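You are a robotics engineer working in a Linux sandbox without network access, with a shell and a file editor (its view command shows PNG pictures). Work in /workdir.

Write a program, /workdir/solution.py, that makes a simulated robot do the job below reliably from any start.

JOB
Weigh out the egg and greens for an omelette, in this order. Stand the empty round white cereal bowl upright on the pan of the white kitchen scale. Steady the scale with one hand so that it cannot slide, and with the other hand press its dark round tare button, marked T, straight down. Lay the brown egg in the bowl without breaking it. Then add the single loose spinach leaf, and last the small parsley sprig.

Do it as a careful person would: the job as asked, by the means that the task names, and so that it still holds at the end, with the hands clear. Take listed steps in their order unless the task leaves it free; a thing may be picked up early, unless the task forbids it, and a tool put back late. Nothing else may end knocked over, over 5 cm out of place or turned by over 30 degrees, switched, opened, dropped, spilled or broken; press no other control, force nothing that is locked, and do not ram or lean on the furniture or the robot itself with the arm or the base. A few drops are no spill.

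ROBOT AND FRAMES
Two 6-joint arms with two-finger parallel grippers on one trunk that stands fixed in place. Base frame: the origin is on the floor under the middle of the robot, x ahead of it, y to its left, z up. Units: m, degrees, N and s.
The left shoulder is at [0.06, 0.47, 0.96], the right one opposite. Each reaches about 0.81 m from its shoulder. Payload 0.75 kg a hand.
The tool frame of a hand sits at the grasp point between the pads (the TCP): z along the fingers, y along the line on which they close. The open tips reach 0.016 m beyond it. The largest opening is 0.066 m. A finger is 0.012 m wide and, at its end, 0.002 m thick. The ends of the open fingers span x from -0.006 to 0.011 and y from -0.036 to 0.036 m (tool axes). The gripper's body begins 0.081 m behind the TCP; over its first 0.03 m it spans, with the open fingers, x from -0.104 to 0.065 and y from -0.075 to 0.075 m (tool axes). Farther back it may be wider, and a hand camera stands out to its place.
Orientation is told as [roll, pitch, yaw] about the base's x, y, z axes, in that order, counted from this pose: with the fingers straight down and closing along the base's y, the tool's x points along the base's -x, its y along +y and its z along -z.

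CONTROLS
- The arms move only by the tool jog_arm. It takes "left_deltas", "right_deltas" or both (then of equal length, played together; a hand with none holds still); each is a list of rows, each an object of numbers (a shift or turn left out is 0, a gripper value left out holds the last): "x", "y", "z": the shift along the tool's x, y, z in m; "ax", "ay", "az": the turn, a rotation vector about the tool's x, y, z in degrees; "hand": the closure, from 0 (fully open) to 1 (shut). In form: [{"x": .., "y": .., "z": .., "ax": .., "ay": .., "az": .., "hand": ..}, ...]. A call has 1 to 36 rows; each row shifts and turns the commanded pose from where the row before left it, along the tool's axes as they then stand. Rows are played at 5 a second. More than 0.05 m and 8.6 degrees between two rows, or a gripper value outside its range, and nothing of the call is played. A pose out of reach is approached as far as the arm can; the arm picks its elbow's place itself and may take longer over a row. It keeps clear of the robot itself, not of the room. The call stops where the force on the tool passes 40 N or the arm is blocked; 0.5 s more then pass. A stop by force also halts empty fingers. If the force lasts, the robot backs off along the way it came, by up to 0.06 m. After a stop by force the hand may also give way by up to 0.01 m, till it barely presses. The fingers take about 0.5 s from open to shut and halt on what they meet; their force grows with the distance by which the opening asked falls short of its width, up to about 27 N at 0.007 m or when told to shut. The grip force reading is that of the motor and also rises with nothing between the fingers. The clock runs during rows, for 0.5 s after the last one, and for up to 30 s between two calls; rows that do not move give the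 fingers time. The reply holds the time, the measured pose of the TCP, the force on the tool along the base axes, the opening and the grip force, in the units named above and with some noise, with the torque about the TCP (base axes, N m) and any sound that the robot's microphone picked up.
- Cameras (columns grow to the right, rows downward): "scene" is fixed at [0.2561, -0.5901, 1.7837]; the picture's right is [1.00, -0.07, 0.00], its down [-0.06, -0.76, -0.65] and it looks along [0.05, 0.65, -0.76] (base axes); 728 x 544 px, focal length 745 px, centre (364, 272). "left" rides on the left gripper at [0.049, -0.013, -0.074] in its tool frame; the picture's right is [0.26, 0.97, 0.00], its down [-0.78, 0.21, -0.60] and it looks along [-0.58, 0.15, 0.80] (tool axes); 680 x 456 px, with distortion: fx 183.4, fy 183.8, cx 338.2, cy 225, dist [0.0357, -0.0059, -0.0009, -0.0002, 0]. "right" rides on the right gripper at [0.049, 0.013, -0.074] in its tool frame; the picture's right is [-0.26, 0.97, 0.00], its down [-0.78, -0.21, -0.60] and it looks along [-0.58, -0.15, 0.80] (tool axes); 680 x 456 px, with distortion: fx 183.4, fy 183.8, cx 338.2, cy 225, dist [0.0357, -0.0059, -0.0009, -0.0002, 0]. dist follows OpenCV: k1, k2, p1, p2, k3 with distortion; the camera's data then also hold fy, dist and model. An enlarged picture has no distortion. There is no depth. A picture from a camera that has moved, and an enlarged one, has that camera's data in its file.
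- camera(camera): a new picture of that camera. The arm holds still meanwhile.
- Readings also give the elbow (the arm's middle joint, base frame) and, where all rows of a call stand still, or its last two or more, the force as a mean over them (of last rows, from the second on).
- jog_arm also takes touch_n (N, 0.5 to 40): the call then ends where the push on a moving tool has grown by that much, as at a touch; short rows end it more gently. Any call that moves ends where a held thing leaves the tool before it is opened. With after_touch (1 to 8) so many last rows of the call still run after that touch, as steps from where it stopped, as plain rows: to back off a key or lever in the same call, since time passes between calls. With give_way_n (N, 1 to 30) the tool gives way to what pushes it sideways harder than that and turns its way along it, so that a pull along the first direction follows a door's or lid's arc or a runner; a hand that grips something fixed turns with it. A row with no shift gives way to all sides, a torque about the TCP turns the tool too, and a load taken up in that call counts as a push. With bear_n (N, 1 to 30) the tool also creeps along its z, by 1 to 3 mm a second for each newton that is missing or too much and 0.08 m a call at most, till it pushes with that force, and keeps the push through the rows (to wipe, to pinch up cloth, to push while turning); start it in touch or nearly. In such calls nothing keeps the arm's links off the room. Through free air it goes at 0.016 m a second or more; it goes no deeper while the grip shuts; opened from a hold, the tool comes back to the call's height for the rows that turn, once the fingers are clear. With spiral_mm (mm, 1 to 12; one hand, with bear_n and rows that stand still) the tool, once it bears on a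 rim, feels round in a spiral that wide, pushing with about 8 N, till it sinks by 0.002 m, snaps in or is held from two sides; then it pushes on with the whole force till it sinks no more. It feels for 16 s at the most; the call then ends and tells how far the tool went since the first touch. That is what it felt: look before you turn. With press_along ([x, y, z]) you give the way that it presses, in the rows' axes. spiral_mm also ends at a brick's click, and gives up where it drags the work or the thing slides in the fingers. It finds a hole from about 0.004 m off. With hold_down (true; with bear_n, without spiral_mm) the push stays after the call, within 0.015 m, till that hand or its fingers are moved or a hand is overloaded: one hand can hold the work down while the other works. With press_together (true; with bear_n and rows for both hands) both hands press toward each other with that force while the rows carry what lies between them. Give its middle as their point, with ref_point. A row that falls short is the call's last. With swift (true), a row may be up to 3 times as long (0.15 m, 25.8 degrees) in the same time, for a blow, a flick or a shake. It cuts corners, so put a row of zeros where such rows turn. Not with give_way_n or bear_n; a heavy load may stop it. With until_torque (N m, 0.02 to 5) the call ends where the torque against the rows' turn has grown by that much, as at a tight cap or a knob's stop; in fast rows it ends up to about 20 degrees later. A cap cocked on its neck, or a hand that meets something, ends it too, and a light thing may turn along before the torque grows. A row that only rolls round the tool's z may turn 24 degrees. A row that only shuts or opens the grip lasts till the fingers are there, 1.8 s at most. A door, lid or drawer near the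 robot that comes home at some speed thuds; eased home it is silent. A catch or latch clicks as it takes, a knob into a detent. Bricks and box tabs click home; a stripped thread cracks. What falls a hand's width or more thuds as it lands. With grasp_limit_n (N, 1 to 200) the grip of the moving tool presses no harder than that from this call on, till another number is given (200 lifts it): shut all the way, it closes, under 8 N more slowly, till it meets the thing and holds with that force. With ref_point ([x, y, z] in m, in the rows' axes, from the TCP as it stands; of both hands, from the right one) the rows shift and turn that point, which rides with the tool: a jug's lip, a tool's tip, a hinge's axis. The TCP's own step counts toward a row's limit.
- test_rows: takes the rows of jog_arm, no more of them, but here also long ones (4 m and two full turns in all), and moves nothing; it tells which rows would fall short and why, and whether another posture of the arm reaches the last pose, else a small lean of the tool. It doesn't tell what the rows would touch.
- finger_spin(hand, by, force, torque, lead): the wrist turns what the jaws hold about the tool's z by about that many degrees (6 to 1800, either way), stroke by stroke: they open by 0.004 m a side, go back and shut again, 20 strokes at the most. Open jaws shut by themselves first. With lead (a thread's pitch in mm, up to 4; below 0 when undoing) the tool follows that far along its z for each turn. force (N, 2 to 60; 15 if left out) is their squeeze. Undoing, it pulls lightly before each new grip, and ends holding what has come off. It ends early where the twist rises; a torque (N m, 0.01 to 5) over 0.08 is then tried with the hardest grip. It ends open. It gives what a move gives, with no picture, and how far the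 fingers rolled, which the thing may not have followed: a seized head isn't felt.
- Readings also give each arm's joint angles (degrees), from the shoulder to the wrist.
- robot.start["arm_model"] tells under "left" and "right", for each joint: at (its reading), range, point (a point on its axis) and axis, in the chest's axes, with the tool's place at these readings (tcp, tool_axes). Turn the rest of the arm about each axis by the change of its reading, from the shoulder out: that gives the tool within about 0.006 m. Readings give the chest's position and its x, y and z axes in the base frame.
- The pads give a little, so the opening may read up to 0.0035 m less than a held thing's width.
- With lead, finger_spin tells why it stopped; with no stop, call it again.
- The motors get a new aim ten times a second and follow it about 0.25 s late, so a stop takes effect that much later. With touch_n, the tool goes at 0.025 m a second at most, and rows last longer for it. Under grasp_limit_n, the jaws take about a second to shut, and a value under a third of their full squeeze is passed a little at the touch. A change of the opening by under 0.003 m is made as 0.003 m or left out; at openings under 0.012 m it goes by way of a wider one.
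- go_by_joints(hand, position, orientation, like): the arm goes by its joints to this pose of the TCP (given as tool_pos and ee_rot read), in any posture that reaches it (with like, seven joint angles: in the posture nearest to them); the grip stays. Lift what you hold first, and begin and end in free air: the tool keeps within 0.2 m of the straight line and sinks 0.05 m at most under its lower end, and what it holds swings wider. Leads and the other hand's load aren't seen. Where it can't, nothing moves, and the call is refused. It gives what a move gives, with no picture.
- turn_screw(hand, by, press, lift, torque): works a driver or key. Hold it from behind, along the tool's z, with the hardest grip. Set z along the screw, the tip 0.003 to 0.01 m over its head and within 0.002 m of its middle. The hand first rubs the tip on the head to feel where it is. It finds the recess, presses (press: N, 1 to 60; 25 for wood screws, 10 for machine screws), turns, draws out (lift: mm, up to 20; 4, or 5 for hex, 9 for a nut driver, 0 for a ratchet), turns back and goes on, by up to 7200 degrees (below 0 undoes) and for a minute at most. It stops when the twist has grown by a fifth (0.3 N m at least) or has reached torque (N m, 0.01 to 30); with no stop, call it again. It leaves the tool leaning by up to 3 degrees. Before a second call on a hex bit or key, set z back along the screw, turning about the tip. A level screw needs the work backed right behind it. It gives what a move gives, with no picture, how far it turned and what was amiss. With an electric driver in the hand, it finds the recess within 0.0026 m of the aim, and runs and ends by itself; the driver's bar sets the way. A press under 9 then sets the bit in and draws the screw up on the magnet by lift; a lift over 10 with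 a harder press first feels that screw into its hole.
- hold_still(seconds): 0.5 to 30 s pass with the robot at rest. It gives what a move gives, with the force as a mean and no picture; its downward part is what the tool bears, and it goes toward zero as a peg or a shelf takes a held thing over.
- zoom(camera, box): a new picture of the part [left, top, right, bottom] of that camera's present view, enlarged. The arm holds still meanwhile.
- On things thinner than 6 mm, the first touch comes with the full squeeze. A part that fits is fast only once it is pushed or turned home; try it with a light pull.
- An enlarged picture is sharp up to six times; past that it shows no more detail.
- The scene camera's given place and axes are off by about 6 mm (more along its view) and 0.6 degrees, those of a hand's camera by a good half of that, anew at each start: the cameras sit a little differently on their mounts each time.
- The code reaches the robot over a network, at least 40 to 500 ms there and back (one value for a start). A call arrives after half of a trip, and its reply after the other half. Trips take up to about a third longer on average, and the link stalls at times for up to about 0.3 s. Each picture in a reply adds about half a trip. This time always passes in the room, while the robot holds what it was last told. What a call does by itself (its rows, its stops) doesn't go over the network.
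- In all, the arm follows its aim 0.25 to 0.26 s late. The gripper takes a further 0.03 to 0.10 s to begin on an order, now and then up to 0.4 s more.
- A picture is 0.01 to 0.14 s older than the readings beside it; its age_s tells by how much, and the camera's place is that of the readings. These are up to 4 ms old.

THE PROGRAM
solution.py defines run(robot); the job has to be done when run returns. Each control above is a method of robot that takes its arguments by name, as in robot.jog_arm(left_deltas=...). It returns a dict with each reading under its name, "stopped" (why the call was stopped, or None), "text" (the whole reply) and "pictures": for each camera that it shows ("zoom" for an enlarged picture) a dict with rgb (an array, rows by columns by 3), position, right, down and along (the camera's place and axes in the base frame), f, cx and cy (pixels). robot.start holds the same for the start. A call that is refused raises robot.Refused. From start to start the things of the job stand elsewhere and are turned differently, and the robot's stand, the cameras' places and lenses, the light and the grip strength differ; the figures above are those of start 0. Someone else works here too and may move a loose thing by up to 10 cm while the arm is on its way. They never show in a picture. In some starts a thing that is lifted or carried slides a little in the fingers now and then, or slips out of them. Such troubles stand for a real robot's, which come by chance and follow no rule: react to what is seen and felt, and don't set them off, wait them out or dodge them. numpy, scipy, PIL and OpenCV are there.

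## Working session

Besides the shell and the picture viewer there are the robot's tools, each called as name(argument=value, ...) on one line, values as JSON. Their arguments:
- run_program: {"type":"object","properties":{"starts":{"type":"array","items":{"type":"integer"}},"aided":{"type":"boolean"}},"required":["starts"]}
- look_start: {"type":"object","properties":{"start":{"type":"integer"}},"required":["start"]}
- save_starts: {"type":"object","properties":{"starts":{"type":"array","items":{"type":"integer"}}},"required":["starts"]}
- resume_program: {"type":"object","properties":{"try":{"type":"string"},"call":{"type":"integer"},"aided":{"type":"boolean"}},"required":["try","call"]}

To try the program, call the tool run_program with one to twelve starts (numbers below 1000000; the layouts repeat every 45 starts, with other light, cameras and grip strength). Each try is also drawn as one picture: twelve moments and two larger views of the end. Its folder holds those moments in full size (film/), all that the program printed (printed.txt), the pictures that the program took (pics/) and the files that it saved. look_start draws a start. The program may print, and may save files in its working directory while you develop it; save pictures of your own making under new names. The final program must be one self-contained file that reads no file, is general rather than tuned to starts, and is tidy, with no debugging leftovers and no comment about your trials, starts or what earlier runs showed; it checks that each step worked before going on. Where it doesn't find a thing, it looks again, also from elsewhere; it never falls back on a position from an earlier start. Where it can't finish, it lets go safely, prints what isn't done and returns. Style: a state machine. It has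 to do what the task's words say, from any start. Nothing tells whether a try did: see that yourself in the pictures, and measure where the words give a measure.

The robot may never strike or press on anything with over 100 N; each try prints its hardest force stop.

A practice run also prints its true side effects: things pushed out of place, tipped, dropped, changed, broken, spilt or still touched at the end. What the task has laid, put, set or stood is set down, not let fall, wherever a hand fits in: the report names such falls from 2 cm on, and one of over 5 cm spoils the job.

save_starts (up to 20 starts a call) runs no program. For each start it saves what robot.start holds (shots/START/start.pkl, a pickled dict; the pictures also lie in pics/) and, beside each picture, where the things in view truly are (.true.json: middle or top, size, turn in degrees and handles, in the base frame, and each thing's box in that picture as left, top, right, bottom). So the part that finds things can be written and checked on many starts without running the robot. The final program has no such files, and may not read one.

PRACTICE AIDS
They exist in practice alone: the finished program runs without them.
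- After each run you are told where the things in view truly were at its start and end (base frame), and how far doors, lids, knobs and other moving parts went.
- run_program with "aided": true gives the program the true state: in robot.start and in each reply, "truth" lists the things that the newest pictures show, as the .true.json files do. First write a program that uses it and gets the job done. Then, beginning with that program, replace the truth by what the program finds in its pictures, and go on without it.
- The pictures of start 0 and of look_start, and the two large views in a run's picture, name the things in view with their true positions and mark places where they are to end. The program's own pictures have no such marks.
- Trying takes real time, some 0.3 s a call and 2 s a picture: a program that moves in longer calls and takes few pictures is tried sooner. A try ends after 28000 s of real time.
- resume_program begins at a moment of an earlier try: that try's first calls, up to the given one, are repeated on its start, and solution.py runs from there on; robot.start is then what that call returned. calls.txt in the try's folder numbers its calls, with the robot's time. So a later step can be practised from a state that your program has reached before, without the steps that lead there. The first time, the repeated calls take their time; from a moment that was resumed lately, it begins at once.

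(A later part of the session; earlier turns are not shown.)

```bash
cd /workdir && cat src/30_plan.py
```

```text
# ---------------------------------------------------------------- room for the hand

# Rail, motor, camera and wrist of the gripper, in tool axes.
GRIPPER_BOXES = (((-0.030, -0.075, -0.101), (0.030, 0.075, -0.073)),
                 ((-0.115, -0.027, -0.134), (-0.050, 0.027, -0.083)),
                 ((0.038, -0.030, -0.094), (0.065, 0.030, -0.069)),
                 ((-0.030, -0.030, -0.230), (0.030, 0.030, -0.110)))
ROOMY = 0.012
RELAY_COST = 6.0
WORST_COST = 40.0


def box_surface(low, high, spacing):
    ticks = [np.linspace(a, b, int(np.ceil((b - a) / spacing)) + 1) for a, b in zip(low, high)]
    points = np.stack(np.meshgrid(*ticks), -1).reshape(-1, len(low))
    return points[np.any((points == low) | (points == high), 1)]


@lru_cache(maxsize=None)
def gripper_surface(opening_mm, spacing=0.007):
    """Points on the gripper, in tool axes."""
    parts = [box_surface(low, high, 1.3 * spacing) for low, high in GRIPPER_BOXES]
    for back in np.arange(0.0, 0.086, 0.7 * spacing):
        middle = np.interp(back, [0.0, 0.06], [TIP_MIDDLE, 0.0])
        half = np.interp(back, [0.0, 0.03, 0.06], [TIP_HALF_WIDTH, 0.016, 0.028])
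        thick = np.interp(back, [0.0, 0.02, 0.046, 0.06], [0.003, 0.011, 0.022, 0.026])
        section = box_surface((middle - half, 0.0), (middle + half, thick), spacing) + [0.0, opening_mm / 2000]
        parts += [at(section * [1, side], TIP - back) for side in (-1, 1)]
    return np.vstack(parts)


@lru_cache(maxsize=None)
def wall_distances():
    """Distance from the bowl's wall for each millimetre of radius and height."""
    wall = np.vstack([np.linspace(a, b, 12) for a, b in zip(BOWL_WALL, BOWL_WALL[1:])])
    grid = np.stack(np.meshgrid(*[np.arange(140) * 0.001] * 2, indexing="ij"), -1)
    return norm(grid[:, :, None] - wall).min(-1) - WALL_HALF


def bowl_balls(foot):
    spokes = heading(degrees(0, 345, 15))
    return np.vstack([np.c_[foot + at(radius * spokes, z), np.full(len(spokes), 0.005)] for radius, z in BOWL_WALL[1:]])


def arm_balls(arm, pose, opening=0.0):
    """Balls that cover an arm's gripper and forearm at the pose, with room to spare."""
    elbow, wrist, _ = arm_points(arm.side, arm.joints_for(pose))
    hand = pose.carry(gripper_surface(round(1000 * opening), 0.022))
    return np.vstack([np.c_[hand, np.full(len(hand), 0.02)], np.c_[np.linspace(wrist, elbow, 8), np.full(8, 0.06)]])


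def in_hand(pose, balls):
    return np.c_[pose.local(balls[:, :3]), balls[:, 3]]


def lowest_tip(axes, opening=0.0):
    """The point of the fingertips, in tool axes, that first meets a level surface."""
    corners = np.array([[TIP_MIDDLE + x * TIP_HALF_WIDTH, y * (opening / 2 + 0.002), TIP] for x in (-1, 1) for y in (-1, 1)])
    heights = corners @ axes[2]
    return np.average(corners, 0, np.exp((heights.min() - heights) / 0.0007))


@dataclass
class Room:
    """What stands on the counter.

    The fingertips may touch whatever is no higher than floor. The bowl counts as larger by berth.
    """
    scale: Scale
    bowl: np.ndarray
    balls: np.ndarray
    floor: float = COUNTER
    berth: float = 0.0

    def also(self, balls):
        return replace(self, balls=np.vstack([self.balls, balls]))

    def distance(self, points, tips=False):
        beyond = np.concatenate([np.abs(self.scale.local(points)) - SCALE_HALF, points[..., 2:] - SCALE_TOP], -1)
        scale = norm(np.maximum(beyond, 0)) + np.minimum(beyond.max(-1), 0)
        distance = np.minimum(points[..., 2] - COUNTER + tips, scale + tips * (self.floor >= SCALE_TOP))
        if self.bowl is not None:
            offset = points - self.bowl
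            radius, height = (np.clip(np.rint(1000 * v), 0, 139).astype(int) for v in (norm(offset[..., :2]), offset[..., 2]))
            distance = np.minimum(distance, wall_distances()[radius, height] - self.berth)
        if len(self.balls):
            flat = points.reshape(-1, 3)
            gaps = (cdist(flat, self.balls[:, :3]) - self.balls[:, 3]).min(1)
            distance = np.minimum(distance, gaps.reshape(distance.shape))
        return distance

    def gap(self, balls, tips=False):
        return np.min(self.distance(balls[..., :3], tips) - balls[..., 3], -1)

    def clearance(self, pose, opening, touching=True):
        local = gripper_surface(round(1000 * opening), 0.007 if touching else 0.012)
        points = pose.carry(local)
        top = max(SCALE_TOP + BOWL_HEIGHT, np.max(self.balls[:, 2] + self.balls[:, 3], initial=0.0))
        near = points[:, 2] < top + 0.04
        return np.min(self.distance(points[near], touching & (local[near, 2] > TIP - 0.025)), initial=0.04)

    def crowding(self, pose, opening):
        """The cost of coming down to the pose so near to other things."""
        least = ROOMY
        for height in (0.0, 0.02, 0.045):
            least = min(least, self.clearance(pose.shifted(height * UP), opening))
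            if least < 0.001:
                return np.inf
        return ((ROOMY - least) / 0.005) ** 2


# ---------------------------------------------------------------- choosing poses

@dataclass
class Choice:
    """A pose for an arm, the opening with which it goes there, and what speaks against it."""
    cost: float
    arm: Arm = None
    pose: Pose = None
    opening: float = 0.0
    detail: object = None

    def __bool__(self):
        return bool(self.cost < WORST_COST)


def cheapest(choices):
    return min(choices, key=lambda choice: choice.cost, default=Choice(np.inf))


def strain(arm, points, axes, laden=False):
    """The cost of stretching the arm to the poses."""
    stretch = norm(points - HAND * axes[..., 2] - arm.shoulder - arm.shift)
    easy, unit, most = (0.555, 0.011, 0.587) if laden else (0.56, 0.02, 0.605)
    return np.where(stretch < most, (np.maximum(stretch - easy, 0) / unit) ** 2.5, np.inf)


def choose(arm, room, points, axes, costs, openings, further=None, laden=False):
    """The cheapest pose that the arm reaches with room for its hand; its detail is its index."""
    costs = costs + strain(arm, points, axes, laden)
    openings = np.broadcast_to(openings, costs.shape)
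    best = Choice(WORST_COST)
    for k in np.argsort(costs):
        if costs[k] >= best.cost - 0.05:
            break
        pose = Pose(points[k], axes[k])
        if not arm.reaches(pose):
            continue
        cost = costs[k] + room.crowding(pose, openings[k])
        if further and cost < best.cost:
            cost += further(k, pose)
        if cost < best.cost:
            best = Choice(cost, arm, pose, float(openings[k]), k)
    return best


def stances(outward, spins, leans, swerves=(0.0,)):
    """Tool axes that lean about the bearing outward and are spun about the fingers; and their three angles."""
    angles = np.array([(spin, lean, swerve) for spin, lean, swerve in product(spins, leans, swerves) if lean or not swerve])
    return np.array([tool_axes(outward + swerve + spin, lean, outward + swerve) for spin, lean, swerve in angles]), *angles.T


def plan_touch(arm, room, points, costs, lean_scale, grain):
    """A pose in which the shut fingertips come down on one of the points on the scale; its detail is that one's index."""
    axes, spins, leans, swerves = stances(arm.outward(points[0]), degrees(-120, 120, 30 * grain),
                                          degrees(0, 56, 4 * grain), degrees(-60, 60, 15 * grain))
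    tips = np.array([a @ lowest_tip(a) for a in axes])
    costs = np.add.outer(costs, (leans / lean_scale) ** 2 + 0.15 * spins ** 2 + 0.3 * swerves ** 2)
    best = choose(arm, replace(room, floor=SCALE_TOP, berth=0.004), (points[:, None] - tips).reshape(-1, 3),
                  np.tile(axes, (len(points), 1, 1)), costs.ravel(), 0.0)
    return replace(best, detail=best.detail // len(axes)) if best else best


# Places on the scale's casing, off its pan, for the steadying hand; and what speaks against each.
STEADY_PLACES = np.array([[0.090, -0.064], [0.072, -0.068], [-0.102, 0.052], [-0.102, -0.052], [-0.102, 0.0]])
STEADY_COSTS = np.array([0.0, 0.3, 3.0, 3.0, 3.5])


def plan_press(arm, room):
    return plan_touch(arm, room, at(room.scale.place(BUTTON), BUTTON_TOP)[None], np.zeros(1), np.radians(16), 1)


def plan_tare(arms, room, steady_costs):
    """The pressing arm's pose, with the steadying arm's as its detail."""
    places = at(room.scale.place(STEADY_PLACES), SCALE_TOP)
    plans = []
    for presser, holder in (arms, arms[::-1]):
        press = plan_press(presser, room)
        if press.cost < cheapest(plans).cost and press:
            beside = room.also(arm_balls(presser, press.pose))
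            steady = plan_touch(holder, beside, places, steady_costs, np.radians(35), 2)
            plans.append(replace(press, cost=press.cost + steady.cost, detail=steady))
    return cheapest(plans)


def plan_food_grasp(arm, room, food, seen, bias=0.0):
    """A grasp across the food; its detail is the width that the fingers should find."""
    options = []
    tilts = [tilt for tilt in degrees(-24, 24, 8) if food.tilt_cost * tilt ** 2 < 5]
    for swing, place in product(degrees(-90, 80, 10), food.grips):
        along, across = heading(seen.angle + swing), heading(seen.angle + swing + np.pi / 2)
        offsets = seen.outline - seen.xy
        strip = offsets[np.abs(offsets @ along - place) < 0.009] @ across
        cost = food.turn_cost * swing ** 2 + (place / 0.025) ** 2
        if len(strip) < 20 or np.ptp(strip) > 0.058 or cost > 8:
            continue
        width = np.ptp(strip)
        grip = at(seen.xy + place * along + (strip.min() + strip.max()) / 2 * across, seen.floor + food.middle)
        cost += (max(width - 0.043, 0) / 0.008) ** 2 + (max(0.026 - width, 0) / 0.005) ** 2
        for facing in (seen.angle + swing, seen.angle + swing + np.pi):
            spin = wrap(facing - arm.outward(seen.xy))
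            for lean, tilt in product(degrees(-45, 45, 7.5), tilts):
                axes = rot_z(facing) @ rot_x(tilt + bias) @ rot_y(-lean) @ FINGERS_DOWN
                if food is SPINACH:
                    # Only the lowest part of the fingertips gets hold of the leaf's edge.
                    point = at(grip, seen.floor) - axes @ lowest_tip(axes) - 0.006 * at(axes[:, 2], 0.0)
                else:
                    point = grip - axes @ [TIP_MIDDLE, 0.0, TIP - food.bite]
                opening = min(width + 0.022, FULL_OPENING)
                tip_drop = TIP * axes[2, 2] + TIP_MIDDLE * axes[2, 0] - TIP_HALF_WIDTH * abs(axes[2, 0]) - opening / 2 * abs(axes[2, 1])
                point[2] = max(point[2], seen.floor + 0.001 - tip_drop)
                awkward = min(food.lean_cost * lean ** 2, 12 + 4 * lean ** 2) + food.tilt_cost * tilt ** 2 + 0.05 * spin ** 4
                options.append((point, axes, cost + awkward, opening, width))
    if not options:
        return Choice(np.inf)
    points, axes, costs, openings, widths = map(np.array, zip(*options))
    best = choose(arm, replace(room, floor=seen.floor), points, axes, costs, openings)
    return replace(best, detail=widths[best.detail]) if best else best


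RIM_GRIP = np.array([0.0693, 0.053])
RIM_LEAN = np.radians(16)
RIM_SAG = np.radians(6)
RIM_OPENING = 0.042


def rim_pose(arm, foot, inward, lean):
    """Fingers astride the bowl's wall, at the place from which its middle lies toward the bearing inward."""
    sideways = -np.pi / 2 if arm.side == "left" else np.pi / 2
    axes = tool_axes(inward + sideways, lean, inward)
    return Pose(foot + at(-RIM_GRIP[0] * heading(inward), RIM_GRIP[1]) - TIP_MIDDLE * axes[:, 0], axes)


def plan_rim(arm, room, feet, costs, lean, further=None):
    """A hold on the rim of the bowl standing at one of the feet; its detail is that foot."""
    swerves = degrees(-60, 60, 15)
    poses = [rim_pose(arm, foot, arm.outward(foot) + swerve, lean) for foot in feet for swerve in swerves]
    best = choose(arm, replace(room, bowl=None), np.array([pose.point for pose in poses]),
                  np.array([pose.axes for pose in poses]), np.add.outer(costs, swerves ** 2).ravel(), RIM_OPENING,
                  further and (lambda k, _: further(k // len(swerves))), laden=True)
    return replace(best, detail=feet[best.detail // len(swerves)]) if best else best


def plan_release(arm, room, food, load, opening):
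    """Where in the bowl to let go of the food, whose balls load gives in tool axes: as low as it goes."""
    outward = arm.outward(room.bowl)
    axes, spins, leans, _ = stances(outward, degrees(-150, 150, 30), degrees(0, 54, 6))
    offsets = rings(0.010, 0.020) if food is EGG else rings(0.010, 0.020, 0.030)
    middle = np.average(load[:, :3], 0, load[:, 3] ** 2)
    middles = np.repeat(room.bowl + at(offsets, BOWL_HEIGHT + 0.05), len(axes), 0)
    axes = np.tile(axes, (len(offsets), 1, 1))
    costs = np.tile(2 * leans ** 2 + 0.1 * spins ** 2, len(offsets))
    near = np.isfinite(strain(arm, at(middles, room.bowl[2] + 0.02) - axes @ middle, axes))
    middles, axes, costs = middles[near], axes[near], costs[near]
    if not len(costs):
        return Choice(np.inf)
    spread = np.einsum("nij,bj->nbi", axes, load[:, :3] - middle)
    inside = replace(room, balls=room.balls[norm(room.balls[:, :2] - room.bowl[:2]) < RIM_RADIUS])
    for _ in range(10):
        middles[:, 2] -= np.maximum((inside.distance(middles[:, None] + spread) - load[:, 3]).min(1), 0)
    if food is EGG:
        # To one side, where it leaves room for the greens.
        aside = room.bowl[:2] + 0.018 * heading(outward + (np.pi / 2 if arm.side == "right" else -np.pi / 2))
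        costs = costs + (norm(middles[:, :2] - aside) / 0.02) ** 2
    lifts = np.array([0.0, 0.003] if food is EGG else [0.0, 0.005, 0.010, 0.016])
    middles = (middles + lifts[:, None, None] * UP).reshape(-1, 3)
    axes, costs = np.tile(axes, (len(lifts), 1, 1)), np.add.outer(300 * lifts, costs).ravel()
    height = np.maximum(middles[:, 2] - room.bowl[2] - BOWL_FLOOR - food.middle, 0)
    return choose(arm, room, middles - axes @ middle, axes, costs + (height / (0.005 if food is EGG else 0.011)) ** 2, opening)


def reach_cost(arm, bowl):
    """Roughly what it costs the arm to lay something in the bowl."""
    return (max(arm.distance(bowl) - 0.565, 0) / 0.03) ** 2


def plan_bowl_on_pan(arm, arms, room, foods):
    """The bowl on the pan, as near its middle as reaching it, the button and its inside allows."""
    offsets = rings(0.011, 0.022, 0.033, count=12)
    feet = at(room.scale.place(PAN) + offsets, SCALE_TOP)
    costs = (norm(offsets) / 0.012) ** 2 + 12 * (norm(offsets) > 0.025)
    for k, foot in enumerate(feet):
        handed_on = RELAY_COST + min(reach_cost(other, foot) for other in arms)
        for seen in foods:
            direct = min((reach_cost(other, foot) + (max(other.distance(seen.xy) - 0.57, 0) / 0.04) ** 2 for other in arms))
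            costs[k] += 0.6 * min(direct, handed_on)

    @lru_cache(maxsize=None)
    def pressing(k):
        return min(min(plan_press(other, replace(room, bowl=feet[k])).cost for other in arms), 20)

    return plan_rim(arm, room, feet, costs - costs.min(), RIM_LEAN + RIM_SAG, pressing)


def spots_within(hull, margin):
    grid = np.stack(np.meshgrid(np.arange(*WORK_AREA[:, 0], 0.015), np.arange(-0.25, 0.25, 0.015)), -1).reshape(-1, 2)
    return grid[np.all(grid @ hull.equations[:, :2].T + hull.equations[:, 2] < -margin, 1)]


def plan_bowl_relay(giver, taker, room, hull):
    """A place on the counter or the scale from which the other arm can take the bowl on."""
    spots = spots_within(hull, FOOT_RADIUS)
    on_scale = np.all(np.abs(room.scale.local(spots) - PAN) < PAN_HALF - FOOT_RADIUS + 0.006, 1)
    feet, costs = [], []
    for foot in at(spots, np.where(on_scale, SCALE_TOP, COUNTER))[taker.distance(spots) < 0.69]:
        gap = replace(room, bowl=None, floor=foot[2]).gap(bowl_balls(foot), True)
        if gap > 0.004:
            feet.append(foot)
            costs.append((max(0.02 - gap, 0) / 0.008) ** 2)

    @lru_cache(maxsize=None)
    def taking(k):
        # The bowl may come to stand a little farther off than planned.
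        foot = feet[k] + at(0.008 * heading(taker.outward(feet[k])), 0.0)
        return plan_rim(taker, room, foot[None], np.zeros(1), RIM_LEAN).cost

    return plan_rim(giver, room, np.array(feet), np.array(costs), RIM_LEAN + RIM_SAG, taking) if feet else Choice(np.inf)


def plan_food_relay(grasp, taker, room, food, seen, hull):
    """A place on the counter from which the other arm can take the food on; its detail is the food lying there."""
    options = []
    for xy, angle in product(spots_within(hull, 0.022), degrees(-150, 180, 30)):
        far = max(taker.distance(xy) - 0.55, 0)
        if far < 0.13 and grasp.arm.distance(xy) < 0.7:
            askew = np.sin(seen.angle + angle - taker.outward(xy)) ** 2
            cost = food.lean_cost * (far / 0.15) ** 2 + 15 * far * askew * food.turn_cost + 0.1 * angle ** 2
            point = at(xy, COUNTER) + rot_z(angle) @ (grasp.pose.point - at(seen.xy, seen.floor))
            options.append((point, rot_z(angle) @ grasp.pose.axes, cost, np.r_[xy, angle]))
    if not options:
        return Choice(np.inf)
    points, axes, costs, places = map(np.array, zip(*options))

    def laid(k):
        return seen.moved(places[k, :2], places[k, 2], COUNTER)

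    def hemmed_in(k, _):
        gap = room.gap(laid(k).balls, True)
        return (max(0.03 - gap, 0) / 0.012) ** 2 if gap > 0.005 else np.inf

    best = choose(grasp.arm, room, points, axes, costs, grasp.opening, hemmed_in)
    if not best:
        return best
    taken = plan_food_grasp(taker, room, food, laid(best.detail))
    return replace(best, cost=0.5 * best.cost + taken.cost, detail=laid(best.detail))


# ---------------------------------------------------------------- ways through the air

def travel(arm, end, room, load=None, opening=None, step=0.028):
    """Take the arm to the joint position end, rising over whatever is in the way of its hand or its load."""
    leaving, arriving = arm.folded(arm.joints), arm.folded(end)[::-1]
    if norm(end - arm.joints) < np.radians(6):
        leaving, arriving = [arm.joints], [end]
    way = np.linspace(leaving[-1], arriving[0], 17)
    heights = np.array([arm.pose_at(joints).point[2] for joints in way])
    lifts = np.maximum(np.linspace(heights[0], heights[-1], len(way)) - heights, 0)
    width = max(arm.opening, opening or 0.0)

    def free(joints):
        pose = arm.pose_at(joints)
        return (room.clearance(pose, width, False) > 0.024
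                and (load is None or room.gap(np.c_[pose.carry(load[:, :3]), load[:, 3]]) > 0.02))

    for k, joints in enumerate(way):
        while lifts[k] < 0.16 and not free(arm.raised(joints, lifts[k])):
            lifts[k] += 0.01
    lifts = ndimage.uniform_filter1d(ndimage.maximum_filter1d(lifts, 5), 3)
    middle = [way[0]] + [arm.raised(joints, lift) for joints, lift in zip(way, lifts)] + [way[-1]]
    legs = list(zip(leaving, leaving[1:])) + [middle] + list(zip(arriving, arriving[1:]))
    arm.follow([joints for leg in legs for joints in arm.paced(leg, step)], opening)
```

```bash
cd /workdir && sed -n 1,280p src/40_job.py
```

```text
# ---------------------------------------------------------------- the job

class State(Enum):
    SURVEY = auto()
    CALIBRATE = auto()
    NEXT = auto()
    LOOK = auto()
    PICK = auto()
    PLACE = auto()
    TARE = auto()
    RECOVER = auto()
    LEAVE = auto()
    END = auto()


BOWL, TARE = "bowl", "tare"
STEPS = {BOWL: "standing the bowl on the scale", TARE: "taring the scale", EGG: "laying the egg in the bowl",
         SPINACH: "adding the spinach leaf", PARSLEY: "adding the parsley sprig"}
HOVER = 0.075
MOST_TRIES = 12
ZERO_TEXT_LENGTH = 0.033
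# How far a hand's command goes on past what it touches: the soft joints make about 1 N of each millimetre.
STEADY_PUSH = 0.009
BUTTON_PUSH = 0.022


@dataclass
class Hold:
    grasp: Choice
    load: np.ndarray    # the held thing as balls in tool axes

    def middle(self, pose):
        return pose.carry(np.average(self.load[:, :3], 0, self.load[:, 3] ** 2))


class Job:
    def __init__(self, robot):
        self.robot = robot
        self.arms = Arm(robot, "left"), Arm(robot, "right")
        self.scale = self.bowl = self.hull = None
        self.foods = {}
        self.done, self.step = set(), BOWL
        self.tries = dict.fromkeys(STEPS, 0)
        self.active = self.hold = self.missed = None
        self.steady_costs = STEADY_COSTS.copy()

    def run(self):
        handlers = {State.SURVEY: self.survey, State.CALIBRATE: self.calibrate, State.NEXT: self.next_step,
                    State.LOOK: self.look, State.PICK: self.pick, State.PLACE: self.place, State.TARE: self.tare,
                    State.RECOVER: self.recover, State.LEAVE: self.leave}
        state = State.SURVEY
        while state is not State.END:
            trace("=====", state.name, dev_watch(getattr(self.step, "name", "cereal bowl")))
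            try:
                state = handlers[state]()
            except (Setback, self.robot.Refused) as setback:
                print(f"While {STEPS[self.step]}: {setback}.")
                trace("SETBACK", setback)
                self.tries[self.step] += 1
                state = State.RECOVER if self.tries[self.step] < MOST_TRIES else State.LEAVE
        missing = [text for step, text in STEPS.items() if step not in self.done]
        print("Not done: " + "; ".join(missing) + "." if missing else "All done.")

    # ---- what is known

    def other(self, arm):
        return self.arms[arm is self.arms[0]]

    def calibrated(self):
        return all(len(arm.sightings) >= 2 for arm in self.arms)

    def room(self, without=None):
        balls = [seen.balls for food, seen in self.foods.items() if food is not without]
        return Room(self.scale, None if without == BOWL else self.bowl, np.vstack(balls + [np.zeros((0, 4))]))

    def floor_at(self, xy):
        return SCALE_TOP if np.all(np.abs(self.scale.local(xy)) < SCALE_HALF) else COUNTER

    def bowl_on_pan(self):
        return self.bowl is not None and norm(self.scale.local(self.bowl) - PAN) < 0.038

    def in_bowl(self, food):
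        return food in self.foods and self.foods[food].floor not in (COUNTER, SCALE_TOP)

    def spot_scale(self, view, area):
        """Tell whether the view shows the scale; note its place if that differs by more than the view may err."""
        found = find_scale(view, area, self.bowl, self.scale)
        trace("scale", found)
        fixed = norm(view.position - self.robot.start["pictures"]["scene"]["position"]) < 0.01
        least, error = (0.5, 0.006) if fixed else (0.4, 0.022)
        if not found or found[1] < least:
            return False
        if self.scale is None or norm(found[0].place(BUTTON) - self.scale.place(BUTTON)) > error:
            self.scale = found[0]
        return True

    def spot_bowl(self, view, area):
        """Note the bowl's place if the view shows it; tell whether it does."""
        finds = [(find_bowl(view, area, floor), floor) for floor in (COUNTER, SCALE_TOP)]
        finds = [(found[1], at(found[0], floor)) for found, floor in finds if found and self.floor_at(found[0]) == floor]
        strength, foot = max(finds, key=lambda find: find[0], default=(0.0, None))
        trace("bowl", finds)
        if strength > 0.35:
            self.bowl = foot
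        return strength > 0.35

    def spot_food(self, view, food, area):
        """Note the food's place if the view shows it; tell whether it does."""
        step = max(0.0007, np.max(area[1] - area[0]) / 900)
        seen = find_food(view, food, area, COUNTER, step)
        if seen:
            point = at(seen.xy, COUNTER + food.middle)
            floor = self.floor_at(view.slide(point, SCALE_TOP + food.middle))
            if self.bowl is not None and norm(view.slide(point, self.bowl[2] + BOWL_HEIGHT)[:2] - self.bowl[:2]) < RIM_RADIUS:
                floor = self.bowl[2] + BOWL_FLOOR + (0.0 if food is EGG else 0.008)
            if floor != COUNTER:
                seen = find_food(view, food, around(view.slide(point, floor + food.middle), 0.07), floor, 0.0007)
        trace("food", food.name, seen and (seen.xy, round(np.degrees(seen.angle)), round(seen.length, 3), round(seen.width, 3), seen.whole, seen.floor))
        if seen:
            self.foods[food] = seen
        return seen is not None

    def spot(self, view, thing, area):
        return self.spot_bowl(view, area) if thing == BOWL else self.spot_food(view, thing, area)

    def where(self, thing):
        if thing == BOWL:
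            return None if self.bowl is None else self.bowl + 0.05 * UP
        return at(self.foods[thing].xy, self.foods[thing].floor) if thing in self.foods else None

    def glance(self, area):
        """The scene camera's view of the area, wherever the arms are."""
        lens = View(self.robot.start["pictures"]["scene"])
        box = lens.box(at(list(product(*area.T)), SCALE_TOP))
        view = View(self.robot.zoom(camera="scene", box=box)["pictures"]["zoom"])
        trace("  look scene", dev_keep(view))
        return view

    def scene_view(self, area=WORK_AREA):
        self.send_home(*self.arms)
        return self.glance(area)

    def scale_moved(self, arm):
        """Whether the scene camera, or else the hand's, shows that the scale has been moved; if so, note where to."""
        scale, area = self.scale, around(self.scale.place(BUTTON), 0.13)
        if not self.spot_scale(self.glance(around(scale.xy, 0.24)), area):
            self.spot_scale(arm.look(scale.xy, 0.24), area)
        return self.scale is not scale

    # ---- moving

    def move(self, arm, joints, opening=None):
        if self.scale is None:
            arm.glide(joints, 0.028)
        elif self.hold and self.hold.grasp.arm is arm:
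            travel(arm, joints, self.room(self.step), self.hold.load, step=0.018)
        else:
            travel(arm, joints, self.room(), opening=opening)

    def send_home(self, *arms):
        for arm in arms:
            if norm(arm.joints - arm.home) > np.radians(8):
                self.move(arm, arm.home)

    def bring(self, arm, joints, opening=None):
        """Take the arm, with what it holds, to the joint position while the other one keeps away."""
        self.send_home(self.other(arm))
        self.active = arm
        self.move(arm, joints, opening)

    def view_from_above(self, arm, target, distance, reach, **stance):
        self.bring(arm, arm.viewpoint(target, distance, **stance), FULL_OPENING)
        return arm.look(target, reach, target[2])

    def nearest(self, xy):
        return min(self.arms, key=lambda arm: arm.distance(xy) - 0.08 * (arm is self.active))

    # ---- states

    def survey(self):
        """Find the scale, and with it whatever else is in view."""
        scale = self.scale
        views = chain([View(self.robot.start["pictures"]["scene"])], self.wide_views()) if scale is None else [self.scene_view()]
        for view in views:
            if self.spot_scale(view, WORK_AREA):
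                break
        if self.scale is None:
            self.tries[BOWL] += 2
            raise Setback("the scale is not in sight")
        if scale is not None and self.scale is not scale:
            for arm in self.arms:
                arm.forget()
            raise Setback("the scale has been moved")
        for thing in (BOWL, *FOODS):
            self.spot(view, thing, WORK_AREA)
        # The counter is convex, so it holds everything between the things that lie on it.
        covered = [self.scale.corners()[:, :2]] + [seen.outline for seen in self.foods.values()]
        if self.bowl is not None:
            covered.append(self.bowl[:2] + rings(FOOT_RADIUS))
        self.hull = ConvexHull(np.vstack(covered))
        return State.NEXT if self.calibrated() else State.CALIBRATE

    def calibrate(self):
        """Let each hand look at the scale until two looks agree on how its readings are off."""
        looks = ((0.36, 24, 0), (0.27, 0, 0), (0.31, 10, 20), (0.31, 10, -20), (0.40, 15, 0), (0.42, 24, 15))
        for arm in self.arms[::-1]:
            for distance, lean, swerve in looks:
                if len(arm.sightings) >= 2:
                    break
                if arm.mount is None and not arm.sightings:
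                    arm.measure_mount()
                target = at(self.scale.place(0.35 * BUTTON), SCALE_TOP)
                self.bring(arm, arm.viewpoint(target, distance, np.radians(lean), np.radians(swerve)), FULL_OPENING)
                if arm.mount is None:
                    arm.measure_mount()
                arm.calibrate(self.scale, self.bowl)
            if len(arm.sightings) < 2:
                arm.forget()
                raise Setback(f"the {arm.side} hand did not see the scale where it was expected")
        return State.SURVEY

    def next_step(self):
        if not self.bowl_on_pan():
            self.done.discard(BOWL)
        for self.step in STEPS:
            if self.step not in self.done:
                return State.TARE if self.step == TARE else State.LOOK
        return State.LEAVE

    def wide_views(self):
        yield self.scene_view()
        for arm, y in product(self.arms, (0.0, 0.25)):
            yield self.view_from_above(arm, np.array([0.44, np.sign(arm.shoulder[1]) * y, COUNTER]), 0.38, 0.3)

    def views_of(self, thing):
        """Views that may show the thing and the areas to search in them, the likeliest first."""
        place = self.where(thing)
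        if place is not None:
            arm = self.nearest(place)
            yield self.view_from_above(arm, place, 0.23, 0.15), around(place, 0.13)
            yield self.view_from_above(arm, place, 0.34, 0.24), around(place, 0.22)
        for view in self.wide_views():
            yield view, WORK_AREA

    def look(self):
        """Find the thing of the present step, and see whether it is where it belongs."""
        thing = self.step
        for view, area in self.views_of(thing):
            if self.bowl_on_pan():
                self.spot_scale(view, around(self.scale.place(BUTTON), 0.10))
                if thing != BOWL and np.all(view.shows(self.bowl, 40)):
                    self.spot_bowl(view, around(self.bowl, 0.03))
            if self.spot(view, thing, area):
                break
        else:
            self.tries[thing] += 2
            raise Setback("it is not in sight")
        if not (self.bowl_on_pan() if thing == BOWL else self.in_bowl(thing)):
            return State.PICK
        if thing is SPINACH:
            self.spot_food(view, EGG, around(self.bowl, 0.13))
        self.done.add(thing)
        return State.NEXT

    def plan_grasp(self, arm):
        if self.step == BOWL:
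            return plan_rim(arm, self.room(), self.bowl[None], np.zeros(1), RIM_LEAN)
        # A grip that has failed is tried again with the hand tipped a little to either side.
        bias = np.radians(2.5) * (0, 0, 1, -1)[self.tries[self.step] % 4]
        return plan_food_grasp(arm, self.room(self.step), self.step, self.foods[self.step], bias)

    def load_of(self, grasp):
        if self.step == BOWL:
            level = rim_pose(grasp.arm, np.zeros(3), 0.0, RIM_LEAN + RIM_SAG)
            return in_hand(level, bowl_balls(np.zeros(3)))
        return in_hand(grasp.pose, self.foods[self.step].balls)

    def plan_delivery(self, grasp):
        """Where the arm sets down what it takes with the grasp: at its goal, or for the other arm."""
        thing, giver, taker, room = self.step, grasp.arm, self.other(grasp.arm), self.room(self.step)
```

```bash
cd /workdir && sed -n 281,540p src/40_job.py
```

```text
        def to_goal(arm):
            if thing == BOWL:
                return plan_bowl_on_pan(arm, self.arms, room, self.foods.values())
            return plan_release(arm, room, thing, self.load_of(grasp), min(grasp.detail + 0.010, FULL_OPENING))

        direct = to_goal(giver)
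        if direct.cost < RELAY_COST:
            return direct
        onward = to_goal(taker).cost + RELAY_COST
        if onward >= min(direct.cost, WORST_COST):
            return direct
        if thing == BOWL:
            relay = plan_bowl_relay(giver, taker, room, self.hull)
        else:
            relay = plan_food_relay(grasp, taker, room, thing, self.foods[thing], self.hull)
        return cheapest([direct, replace(relay, cost=relay.cost + onward)])

    def pick(self):
        """Take the thing with the arm that has the easier way, looking again from just above it."""
        thing = self.step
        grasps = [grasp for grasp in map(self.plan_grasp, self.arms) if grasp]
        grasp = cheapest([replace(grasp, cost=grasp.cost + self.plan_delivery(grasp).cost) for grasp in grasps])
        trace("grasp", dev_say(grasp))
        if not grasp:
            raise Setback("no arm reaches both it and its place")
        arm = grasp.arm
        for _ in range(4):
            self.bring(arm, arm.over(grasp.pose, HOVER), FULL_OPENING)
            place, before = self.where(thing), self.foods.get(thing)
            if not self.spot_from_close_by(arm):
                self.miss(place)
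            seen = self.foods.get(thing)
            if seen and norm(seen.xy - before.xy) < 0.008 and len(before.balls) > len(seen.balls):
                # From close by a finger may hide the stalk.
                self.foods[thing] = replace(seen, balls=before.moved(seen.xy, 0.0, seen.floor).balls)
            hovered, grasp = grasp, self.plan_grasp(arm)
            trace("grasp", dev_say(grasp))
            if not grasp:
                self.tries[thing] += 1
                return State.PICK if self.tries[thing] < MOST_TRIES else State.LEAVE
            if norm(self.where(thing) - place) < 0.015 and hovered.pose.gap(grasp.pose)[1] < 0.4 and (not seen or seen.whole):
                break
        self.close_on(grasp)
        return State.PLACE

    def spot_from_close_by(self, arm):
        place = self.where(self.step)
        return self.spot(arm.look(place, 0.14 if self.step == BOWL else 0.09, place[2]), self.step, around(place, 0.09))

    def miss(self, place):
        """Take it that the thing has left the place, unless it was missed there before and then found there again."""
        missed, self.missed = self.missed, place
        if missed is None or norm(place - missed) > 0.015:
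            raise Setback("it is no longer where it was")

    def close_on(self, grasp):
        thing, arm = self.step, grasp.arm
        arm.glide(arm.over(grasp.pose, 0.045), opening=grasp.opening)
        place, known = self.where(thing), (self.bowl, dict(self.foods))
        if not (self.spot_from_close_by(arm) and norm(self.where(thing) - place) < 0.015):
            self.miss(place)
        trace("still there", (self.where(thing) - place) * 1000)
        self.bowl, self.foods = known
        arm.descend(grasp.pose, (0.032, 0.021, 0.010))
        if thing is SPINACH:
            # The leaf is so flat that the fingertips must slide over what it lies on.
            if not arm.lower(grasp.pose.point[2] - 0.025, 0.006):
                raise Setback("the fingertips found nothing under the leaf")
            trace("at grasp", (arm.pose.point - grasp.pose.point) * 1000)
            arm.scrape_shut(thing.squeeze)
        else:
            arm.descend(grasp.pose, (0.0,))
            trace("at grasp", (arm.pose.point - grasp.pose.point) * 1000)
            arm.grip(FULL_SQUEEZE if thing == BOWL else thing.squeeze)
        low, high = (0.003, 0.02) if thing == BOWL else (grasp.detail - 0.02, grasp.opening - 0.005)
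        if not low < arm.opening < high:
            raise Setback("the fingers did not get hold of it")
        if thing != BOWL:
            grasp = replace(grasp, detail=arm.opening)
        self.hold = Hold(grasp, self.load_of(grasp))
        arm.rise(0.035, 0.008)

    def holding(self):
        return self.hold is not None and self.hold.grasp.arm.opening > 0.002

    def check_hold(self):
        if not self.holding():
            raise Setback("it slipped from the fingers")

    def bowl_moved(self, arm):
        """Look at the bowl from above it; note its place and tell whether that has changed much."""
        bowl, area = self.bowl, around(self.bowl, 0.11)
        if not (self.spot_bowl(arm.look(bowl, 0.16, bowl[2] + BOWL_HEIGHT), area)
                or self.spot_bowl(self.glance(around(bowl, 0.24)), area)):
            raise Setback("the bowl is not in sight")
        return norm(self.bowl - bowl) > 0.012

    def place(self):
        """Carry the held thing to its place, look at that place once more and set the thing down."""
        thing, arm = self.step, self.hold.grasp.arm
        if thing == BOWL:
            self.scale_moved(arm)
        for _ in range(3):
            self.check_hold()
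            goal, bowl = self.plan_delivery(self.hold.grasp), self.bowl
            trace("goal", dev_say(goal))
            if not goal:
                raise Setback("its place is out of reach")
            into_bowl = thing != BOWL and not isinstance(goal.detail, Sighting)
            self.bring(arm, arm.over(goal.pose, 0.085 if into_bowl else 0.035))
            if not (self.bowl_moved(arm) if into_bowl else self.scale_moved(arm)):
                break
            if into_bowl:
                self.scale_moved(arm)
        else:
            raise Setback("its place does not stay put")
        self.check_hold()
        # The parsley is let go just over the leaf, which may stand on edge.
        spare = 0.010 * (into_bowl and thing is PARSLEY)
        self.set_down(goal.pose.shifted(self.bowl - bowl + spare * UP), goal.opening)
        if thing == BOWL:
            self.bowl = goal.detail
        elif into_bowl:
            self.foods[thing] = self.foods[thing].moved(self.hold.middle(arm.pose)[:2], 0.0, self.bowl[2] + BOWL_FLOOR)
        else:
            self.foods[thing] = goal.detail
        self.hold = None
        self.tries[thing] += 1
        arm.rise(0.09 if into_bowl else HOVER)
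        return State.LOOK if self.tries[thing] <= MOST_TRIES else State.LEAVE

    def set_down(self, pose, opening):
        arm = self.hold.grasp.arm
        arm.glide(arm.over(pose, 0.022), 0.012)
        arm.glide(arm.over(pose, 0.010), 0.008)
        beyond = {BOWL: 0.02, EGG: 0.012}.get(self.step, 0.0)
        arm.lower(pose.point[2] - beyond, 0.005)
        trace("landed", arm.push, (arm.pose.point - pose.point) * 1000)
        arm.set_opening(opening)

    def tare(self):
        """Hold the scale down by its casing with one hand and press the button with the other."""
        press = plan_tare(self.arms, self.room(), self.steady_costs)
        trace("tare", dev_say(press), press and dev_say(press.detail))
        if not press:
            raise Setback("the hands do not reach the button and the casing together")
        steady, presser, holder = press.detail, press.arm, press.detail.arm
        # Should this fail, another place on the casing is tried next.
        self.steady_costs[steady.detail] += 2.0
        self.steady(steady)
        clicked = self.press(press, self.room().also(arm_balls(holder, holder.pose)))
        holder.rise(0.09)
        travel(presser, presser.home, self.room().also(arm_balls(holder, holder.pose)))
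        if not clicked:
            raise Setback("the button did not click")
        lengths = (text_length(view, self.scale) for view in self.display_views())
        if next(filter(None, lengths), 0.0) > ZERO_TEXT_LENGTH:
            raise Setback("the scale does not show zero")
        self.done.add(TARE)
        return State.NEXT

    def steady(self, touch):
        arm, height = touch.arm, touch.pose.point[2]
        self.bring(arm, arm.over(touch.pose, 0.05), 0.0)
        if self.scale_moved(arm):
            self.done.discard(BOWL)
            raise Setback("the scale has been moved")
        arm.descend(touch.pose, (0.025, 0.010))
        met = arm.lower(height - 0.025, STEADY_PUSH)
        trace("steady", (arm.pose.point - touch.pose.point) * 1000)
        if not (met and -0.011 < arm.pose.point[2] - height < 0.009):
            raise Setback("the steadying hand did not come to rest on the scale")

    def press(self, touch, room):
        """Press the button home and let it go; tell whether it clicked."""
        arm, pose, expected = touch.arm, touch.pose, self.scale.place(BUTTON)
        travel(arm, arm.over(pose, 0.06), room, opening=FULL_OPENING / 2)
        button = find_button(arm.look(expected, 0.06), self.scale)
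        trace("button", None if button is None else (button - expected) * 1000)
        if button is not None:
            pose = pose.shifted(at(button - expected, 0.0))
        clicks = arm.clicks
        arm.glide(arm.over(pose, 0.04), opening=0.0)
        arm.descend(pose, (0.022, 0.008))
        while arm.clicks == clicks and arm.push < BUTTON_PUSH and arm.pose.point[2] > pose.point[2] - 0.014:
            arm.nudge(-0.003)
        arm.nudge(-0.004)
        arm.lower(pose.point[2] - 0.02, STEADY_PUSH)
        trace("pressed", arm.clicks > clicks, arm.push, (arm.pose.point - pose.point) * 1000)
        arm.rise(0.08)
        return arm.clicks > clicks

    def display_views(self):
        """Views in which the bowl does not hide the scale's display."""
        corners = at(self.scale.place(DISPLAY + DISPLAY_HALF * list(product((-1, 1), repeat=2))), SCALE_TOP)
        middle = corners.mean(0)
        if not np.any(behind_bowl(View(self.robot.start["pictures"]["scene"]).position, corners, self.bowl)):
            yield self.scene_view(around(middle, 0.06))
        for arm in sorted(self.arms, key=lambda arm: arm.distance(middle)):
            for distance, swerve in product((0.24, 0.32), degrees(-40, 40, 20)[[2, 1, 3, 0, 4]]):
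                joints = arm.viewpoint(middle, distance, swerve=swerve)
                if not np.any(behind_bowl(arm.pose_at(joints).carry(CAMERA), corners, self.bowl)):
                    yield self.view_from_above(arm, middle, distance, 0.07, swerve=swerve)
                    break

    def recover(self):
        """Get the hands free after a setback, and go on from what is then the case."""
        if self.hold:
            self.hold.grasp.arm.rise(0.02)
            self.hold.grasp.arm.settle()
        if self.holding():
            return State.PLACE
        self.free_hands()
        return State.NEXT if self.calibrated() else State.SURVEY

    def free_hands(self):
        if self.hold:
            # What has slipped from the fingers is looked for under them first.
            arm, xy = self.hold.grasp.arm, self.hold.middle(self.hold.grasp.arm.pose)[:2]
            if self.step == BOWL:
                self.bowl = at(xy, self.floor_at(xy))
            else:
                self.foods[self.step] = self.foods[self.step].moved(xy, 0.0, self.floor_at(xy))
            self.hold = None
            arm.set_opening(min(arm.opening + 0.02, FULL_OPENING))
        for arm in self.arms:
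            if arm.pose.point[2] < 1.0:
                arm.rise(1.01 - arm.pose.point[2])
        if self.step == TARE:
            for arm in self.arms:
                travel(arm, arm.home, self.room().also(arm_balls(self.other(arm), self.other(arm).pose)))

    def leave(self):
        """Put back what is still held and take the hands away."""
        for _ in range(MOST_TRIES):
            try:
                if self.holding():
                    grasp = self.hold.grasp
                    self.bring(grasp.arm, grasp.arm.over(grasp.pose, 0.035))
                    self.set_down(grasp.pose, grasp.opening)
                self.free_hands()
                self.send_home(*self.arms)
                break
            except (Setback, self.robot.Refused) as setback:
                print(f"While taking the hands away: {setback}.")
        return State.END


def run(robot):
    Job(robot).run()
```

```bash
cd /workdir && cat dev/sum.py; grep -H "While" runs/02[3-8]_*/printed.txt | cut -c1-190
```

```text
import sys,glob,re,os
for pat in sys.argv[1:]:
  for d in sorted(glob.glob('/workdir/runs/%s*'%pat)):
    if not os.path.exists(d+'/log.txt'): print(d,'no log'); continue
    L=open(d+'/log.txt').read().splitlines()
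    print('##',os.path.basename(d), open(d+'/calls.txt').read().splitlines()[-1], '|', (open(d+'/printed.txt').read().strip().splitlines() or [''])[-1][:200])
    st=''
    for i,l in enumerate(L):
        if l.startswith('====='): st=l[6:]
        if l.startswith('SETBACK'): print('   ',i,st,l[:150])
        elif 'MOVED' in l: print('   ',i,st,l[l.index('MOVED'):][:200])
        elif 'STOP' in l: print('   ',i,st,l[l.index('STOP'):][:130])
        elif l.startswith('goal') and 'RELAY' in l: print('   ',i,st,'relay')
runs/025_start34/printed.txt:While adding the spinach leaf: the left arm was stopped in row 1 (left hand): the held thing left the tool.
runs/025_start34/printed.txt:While adding the spinach leaf: the left arm was stopped in row 1 (left hand): the held thing left the tool.
runs/025_start35/printed.txt:While standing the bowl on the scale: the fingers did not get hold of it.
runs/025_start35/printed.txt:While adding the spinach leaf: the right arm was stopped in row 1 (right hand): the held thing left the tool.
runs/025_start38/printed.txt:While taring the scale: the scale does not show zero.
runs/025_start38/printed.txt:While adding the spinach leaf: the right arm was stopped in row 6 (right hand): the held thing left the tool.
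runs/025_start39/printed.txt:While laying the egg in the bowl: the right arm was stopped in row 5 (right hand): the force on the tool passed its limit at 40 N (the readings are from after th
runs/025_start39/printed.txt:While adding the parsley sprig: the left arm was stopped in row 4 (left hand): the held thing left the tool.
runs/025_start39/printed.txt:While adding the parsley sprig: it slipped from the fingers.
runs/025_start39/printed.txt:While adding the parsley sprig: the left arm was stopped in row 4 (left hand): the force on the tool passed its limit at 40 N (the readings are from after the st
runs/025_start40/printed.txt:While adding the spinach leaf: it is not in sight.
runs/025_start40/printed.txt:While adding the spinach leaf: it is not in sight.
runs/025_start40/printed.txt:While adding the spinach leaf: it is not in sight.
runs/026_start1/printed.txt:While taring the scale: the scale has been moved.
runs/026_start1/printed.txt:While adding the parsley sprig: the left arm was stopped in row 3 (left hand): the held thing left the tool.
runs/026_start3/printed.txt:While standing the bowl on the scale: it is no longer where it was.
runs/026_start3/printed.txt:While standing the bowl on the scale: it is no longer where it was.
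runs/026_start3/printed.txt:While standing the bowl on the scale: it is no longer where it was.
runs/026_start3/printed.txt:While standing the bowl on the scale: it is no longer where it was.
runs/026_start3/printed.txt:While standing the bowl on the scale: it is no longer where it was.
runs/026_start3/printed.txt:While standing the bowl on the scale: it is no longer where it was.
runs/026_start3/printed.txt:While standing the bowl on the scale: it is no longer where it was.
runs/026_start3/printed.txt:While standing the bowl on the scale: it is no longer where it was.
runs/026_start3/printed.txt:While standing the bowl on the scale: it is no longer where it was.
runs/026_start3/printed.txt:While standing the bowl on the scale: it is no longer where it was.
runs/026_start3/printed.txt:While standing the bowl on the scale: it is no longer where it was.
runs/026_start3/printed.txt:While standing the bowl on the scale: it is no longer where it was.
runs/026_start40/printed.txt:While adding the parsley sprig: the right arm was stopped in row 5 (right hand): the held thing left the tool.
runs/027_start3/printed.txt:While adding the parsley sprig: the right arm was stopped in row 1 (right hand): the held thing left the tool.
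runs/027_start47/printed.txt:While adding the parsley sprig: it slipped from the fingers.
runs/027_start49/printed.txt:While adding the parsley sprig: the left arm was stopped in row 15 (left hand): the held thing left the tool.
runs/027_start50/printed.txt:While adding the spinach leaf: the right arm was stopped in row 1 (right hand): the held thing left the tool.
runs/027_start51/printed.txt:While standing the bowl on the scale: it is no longer where it was.
runs/027_start53/printed.txt:While standing the bowl on the scale: it is no longer where it was.
runs/028_start58/printed.txt:While adding the spinach leaf: the right arm was stopped in row 10 (right hand): the held thing left the tool.
runs/028_start59/printed.txt:While laying the egg in the bowl: the right arm was stopped in row 5 (right hand): the force on the tool passed its limit at 40 N (the readings are from after th
runs/028_start60/printed.txt:While adding the parsley sprig: the right arm was stopped in row 1 (right hand): the held thing left the tool.
runs/028_start60/printed.txt:While adding the parsley sprig: the right arm was stopped in row 3 (right hand): the held thing left the tool.
runs/028_start66/printed.txt:While adding the spinach leaf: the right arm was stopped in row 15 (right hand): the held thing left the tool.
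runs/028_start66/printed.txt:While adding the parsley sprig: the left arm was stopped in row 1 (left hand): the held thing left the tool.
runs/028_start67/printed.txt:While adding the parsley sprig: the right arm was stopped in row 11 (right hand): the held thing left the tool.
```

```bash
cd /workdir && for r in 028_start60 028_start66 027_start50 026_start3; do echo == $r; grep -B9 -A3 "SETBACK.*\(left the\|slipp\|lost\|no longer h\)" runs/$r/log.txt | grep -v "miss \[" | cut -c1-220 | tail -14; done
```

```text
== 028_start60
SETBACK the right arm was stopped in row 1 (right hand): the held thing left the tool
===== RECOVER parsley sprig
  jog right 330.5000 3 [ 0.5258 -0.0812  0.9987] L 0.566 F 16 -1.8000 o 0.0182   | [0.534, -0.101, 0.996] tilt 104 MOVED egg [0.546, -0.06, 0.948]->[0.554, -0.068, 0.947] MOVED spinach leaf [0.52, -0.085, 0.946]->[0.517,
--
===== PLACE parsley sprig
goal right cost 3.1 lean 24 L 0.559 roll -1 at [ 0.5244 -0.0794  0.9667] open 0.043 536
  jog right 333.4000 5 [ 0.5173 -0.0837  1.0536] L 0.562 F 26 4.9000 o 0.0182   | [0.526, -0.102, 1.05] tilt 103
  look right v038
bowl [(np.float64(0.6434315937321361), array([ 0.5319, -0.0781,  0.918 ]))]
  jog right 335.9000 6 [ 0.5245 -0.0823  0.9948] L 0.564 F 18 -2.1000 o 0.0182   | [0.532, -0.101, 0.992] tilt 105
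  jog right 337.9000 3 [ 0.5242 -0.0825  0.9899] L 0.564 F 17 -6.8000 o 0.0148  STOP stopped in row 3 (right hand): the held thing left the tool; the commanded pose is now the measured one | [0.53, -0.098, 0.993] tilt 10
SETBACK the right arm was stopped in row 3 (right hand): the held thing left the tool
===== RECOVER parsley sprig
  jog right 339.8000 3 [ 0.5234 -0.0834  1.0086] L 0.564 F 31 6.0000 o 0.0137   | [0.533, -0.099, 1.01] tilt 113
== 028_start66
  jog right 189.0000 18 [ 0.4343 -0.0564  1.0481] L 0.552 F 1 -0.7000 o 0.0148  STOP stopped in row 15 (right hand): the held thing left the tool; the commanded pose is now the measured one | [0.471, -0.143, 0.904] tilt 
SETBACK the right arm was stopped in row 15 (right hand): the held thing left the tool
===== RECOVER spinach leaf
  jog right 190.3000 3 [ 0.4322 -0.0589  1.0649] L 0.552 F 25 7.6000 o 0.0000   | [0.471, -0.143, 0.904] tilt 10
--
  jog left 257.8000 16 [ 0.445  -0.02    1.0656] L 0.566 F 26 -6.7000 o 0.0289   | [0.457, -0.012, 1.048] tilt 42
  look left v033
bowl [(np.float64(0.5904020036969866), array([ 0.4611, -0.0101,  0.918 ]))]
  jog left 260.1000 6 [ 0.448  -0.0302  1.0131] L 0.570 F 27 -6.8000 o 0.0289   | [0.46, -0.021, 0.996] tilt 38
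  jog left 261.3000 3 [ 0.4472 -0.0315  1.0039] L 0.570 F 22 -3.9000 o 0.0289   | [0.459, -0.022, 0.987] tilt 37 MOVED spinach leaf [0.455, -0.036, 0.957]->[0.455, -0.039, 0.96]
  jog left 263.7000 1 [ 0.4484 -0.0318  0.9987] L 0.571 F 17 5.6000 o 0.0000  STOP stopped in row 1 (left hand): the held thing left the tool; the commanded pose is now the measured one | [0.466, -0.033, 0.971] tilt 39 M
SETBACK the left arm was stopped in row 1 (left hand): the held thing left the tool
===== RECOVER parsley sprig
  jog left 264.9000 3 [ 0.4475 -0.0306  1.0104] L 0.572 F 18 -0.2000 o 0.0000   | [0.466, -0.033, 0.971] tilt 39
== 027_start50
  look right v023
bowl [(np.float64(0.7341296737258499), array([ 0.4611, -0.0728,  0.918 ]))]
  jog right 217.8000 7 [ 0.4447 -0.0882  0.998 ] L 0.529 F 5 4.3000 o 0.0396   | [0.448, -0.085, 0.983] tilt 10
  jog right 219.3000 3 [ 0.4456 -0.0886  0.9856] L 0.528 F 13 -0.7000 o 0.0396   | [0.449, -0.086, 0.971] tilt 9
  jog right 220.4000 1 [ 0.446  -0.088   0.9801] L 0.529 F 21 -5.5000 o 0.0396   | [0.449, -0.086, 0.965] tilt 8
  jog right 221.4000 1 [ 0.4466 -0.0876  0.9785] L 0.529 F 7 4.0000 o 0.0396   | [0.45, -0.085, 0.963] tilt 10
  jog right 223.0000 1 [ 0.4467 -0.0877  0.9741] L 0.529 F 3 -0.3000 o 0.0216  STOP stopped in row 1 (right hand): the held thing left the tool; the commanded pose is now the measured one | [0.444, -0.083, 0.951] tilt 64
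SETBACK the right arm was stopped in row 1 (right hand): the held thing left the tool
===== RECOVER spinach leaf
  jog right 224.6000 3 [ 0.4457 -0.0869  0.9878] L 0.529 F 15 -0.9000 o 0.0029   | [0.45, -0.082, 0.955] tilt 92 MOVED egg [0.47, -0.073, 0.945]->[0.482, -0.077, 0.945]
== 026_start3
```

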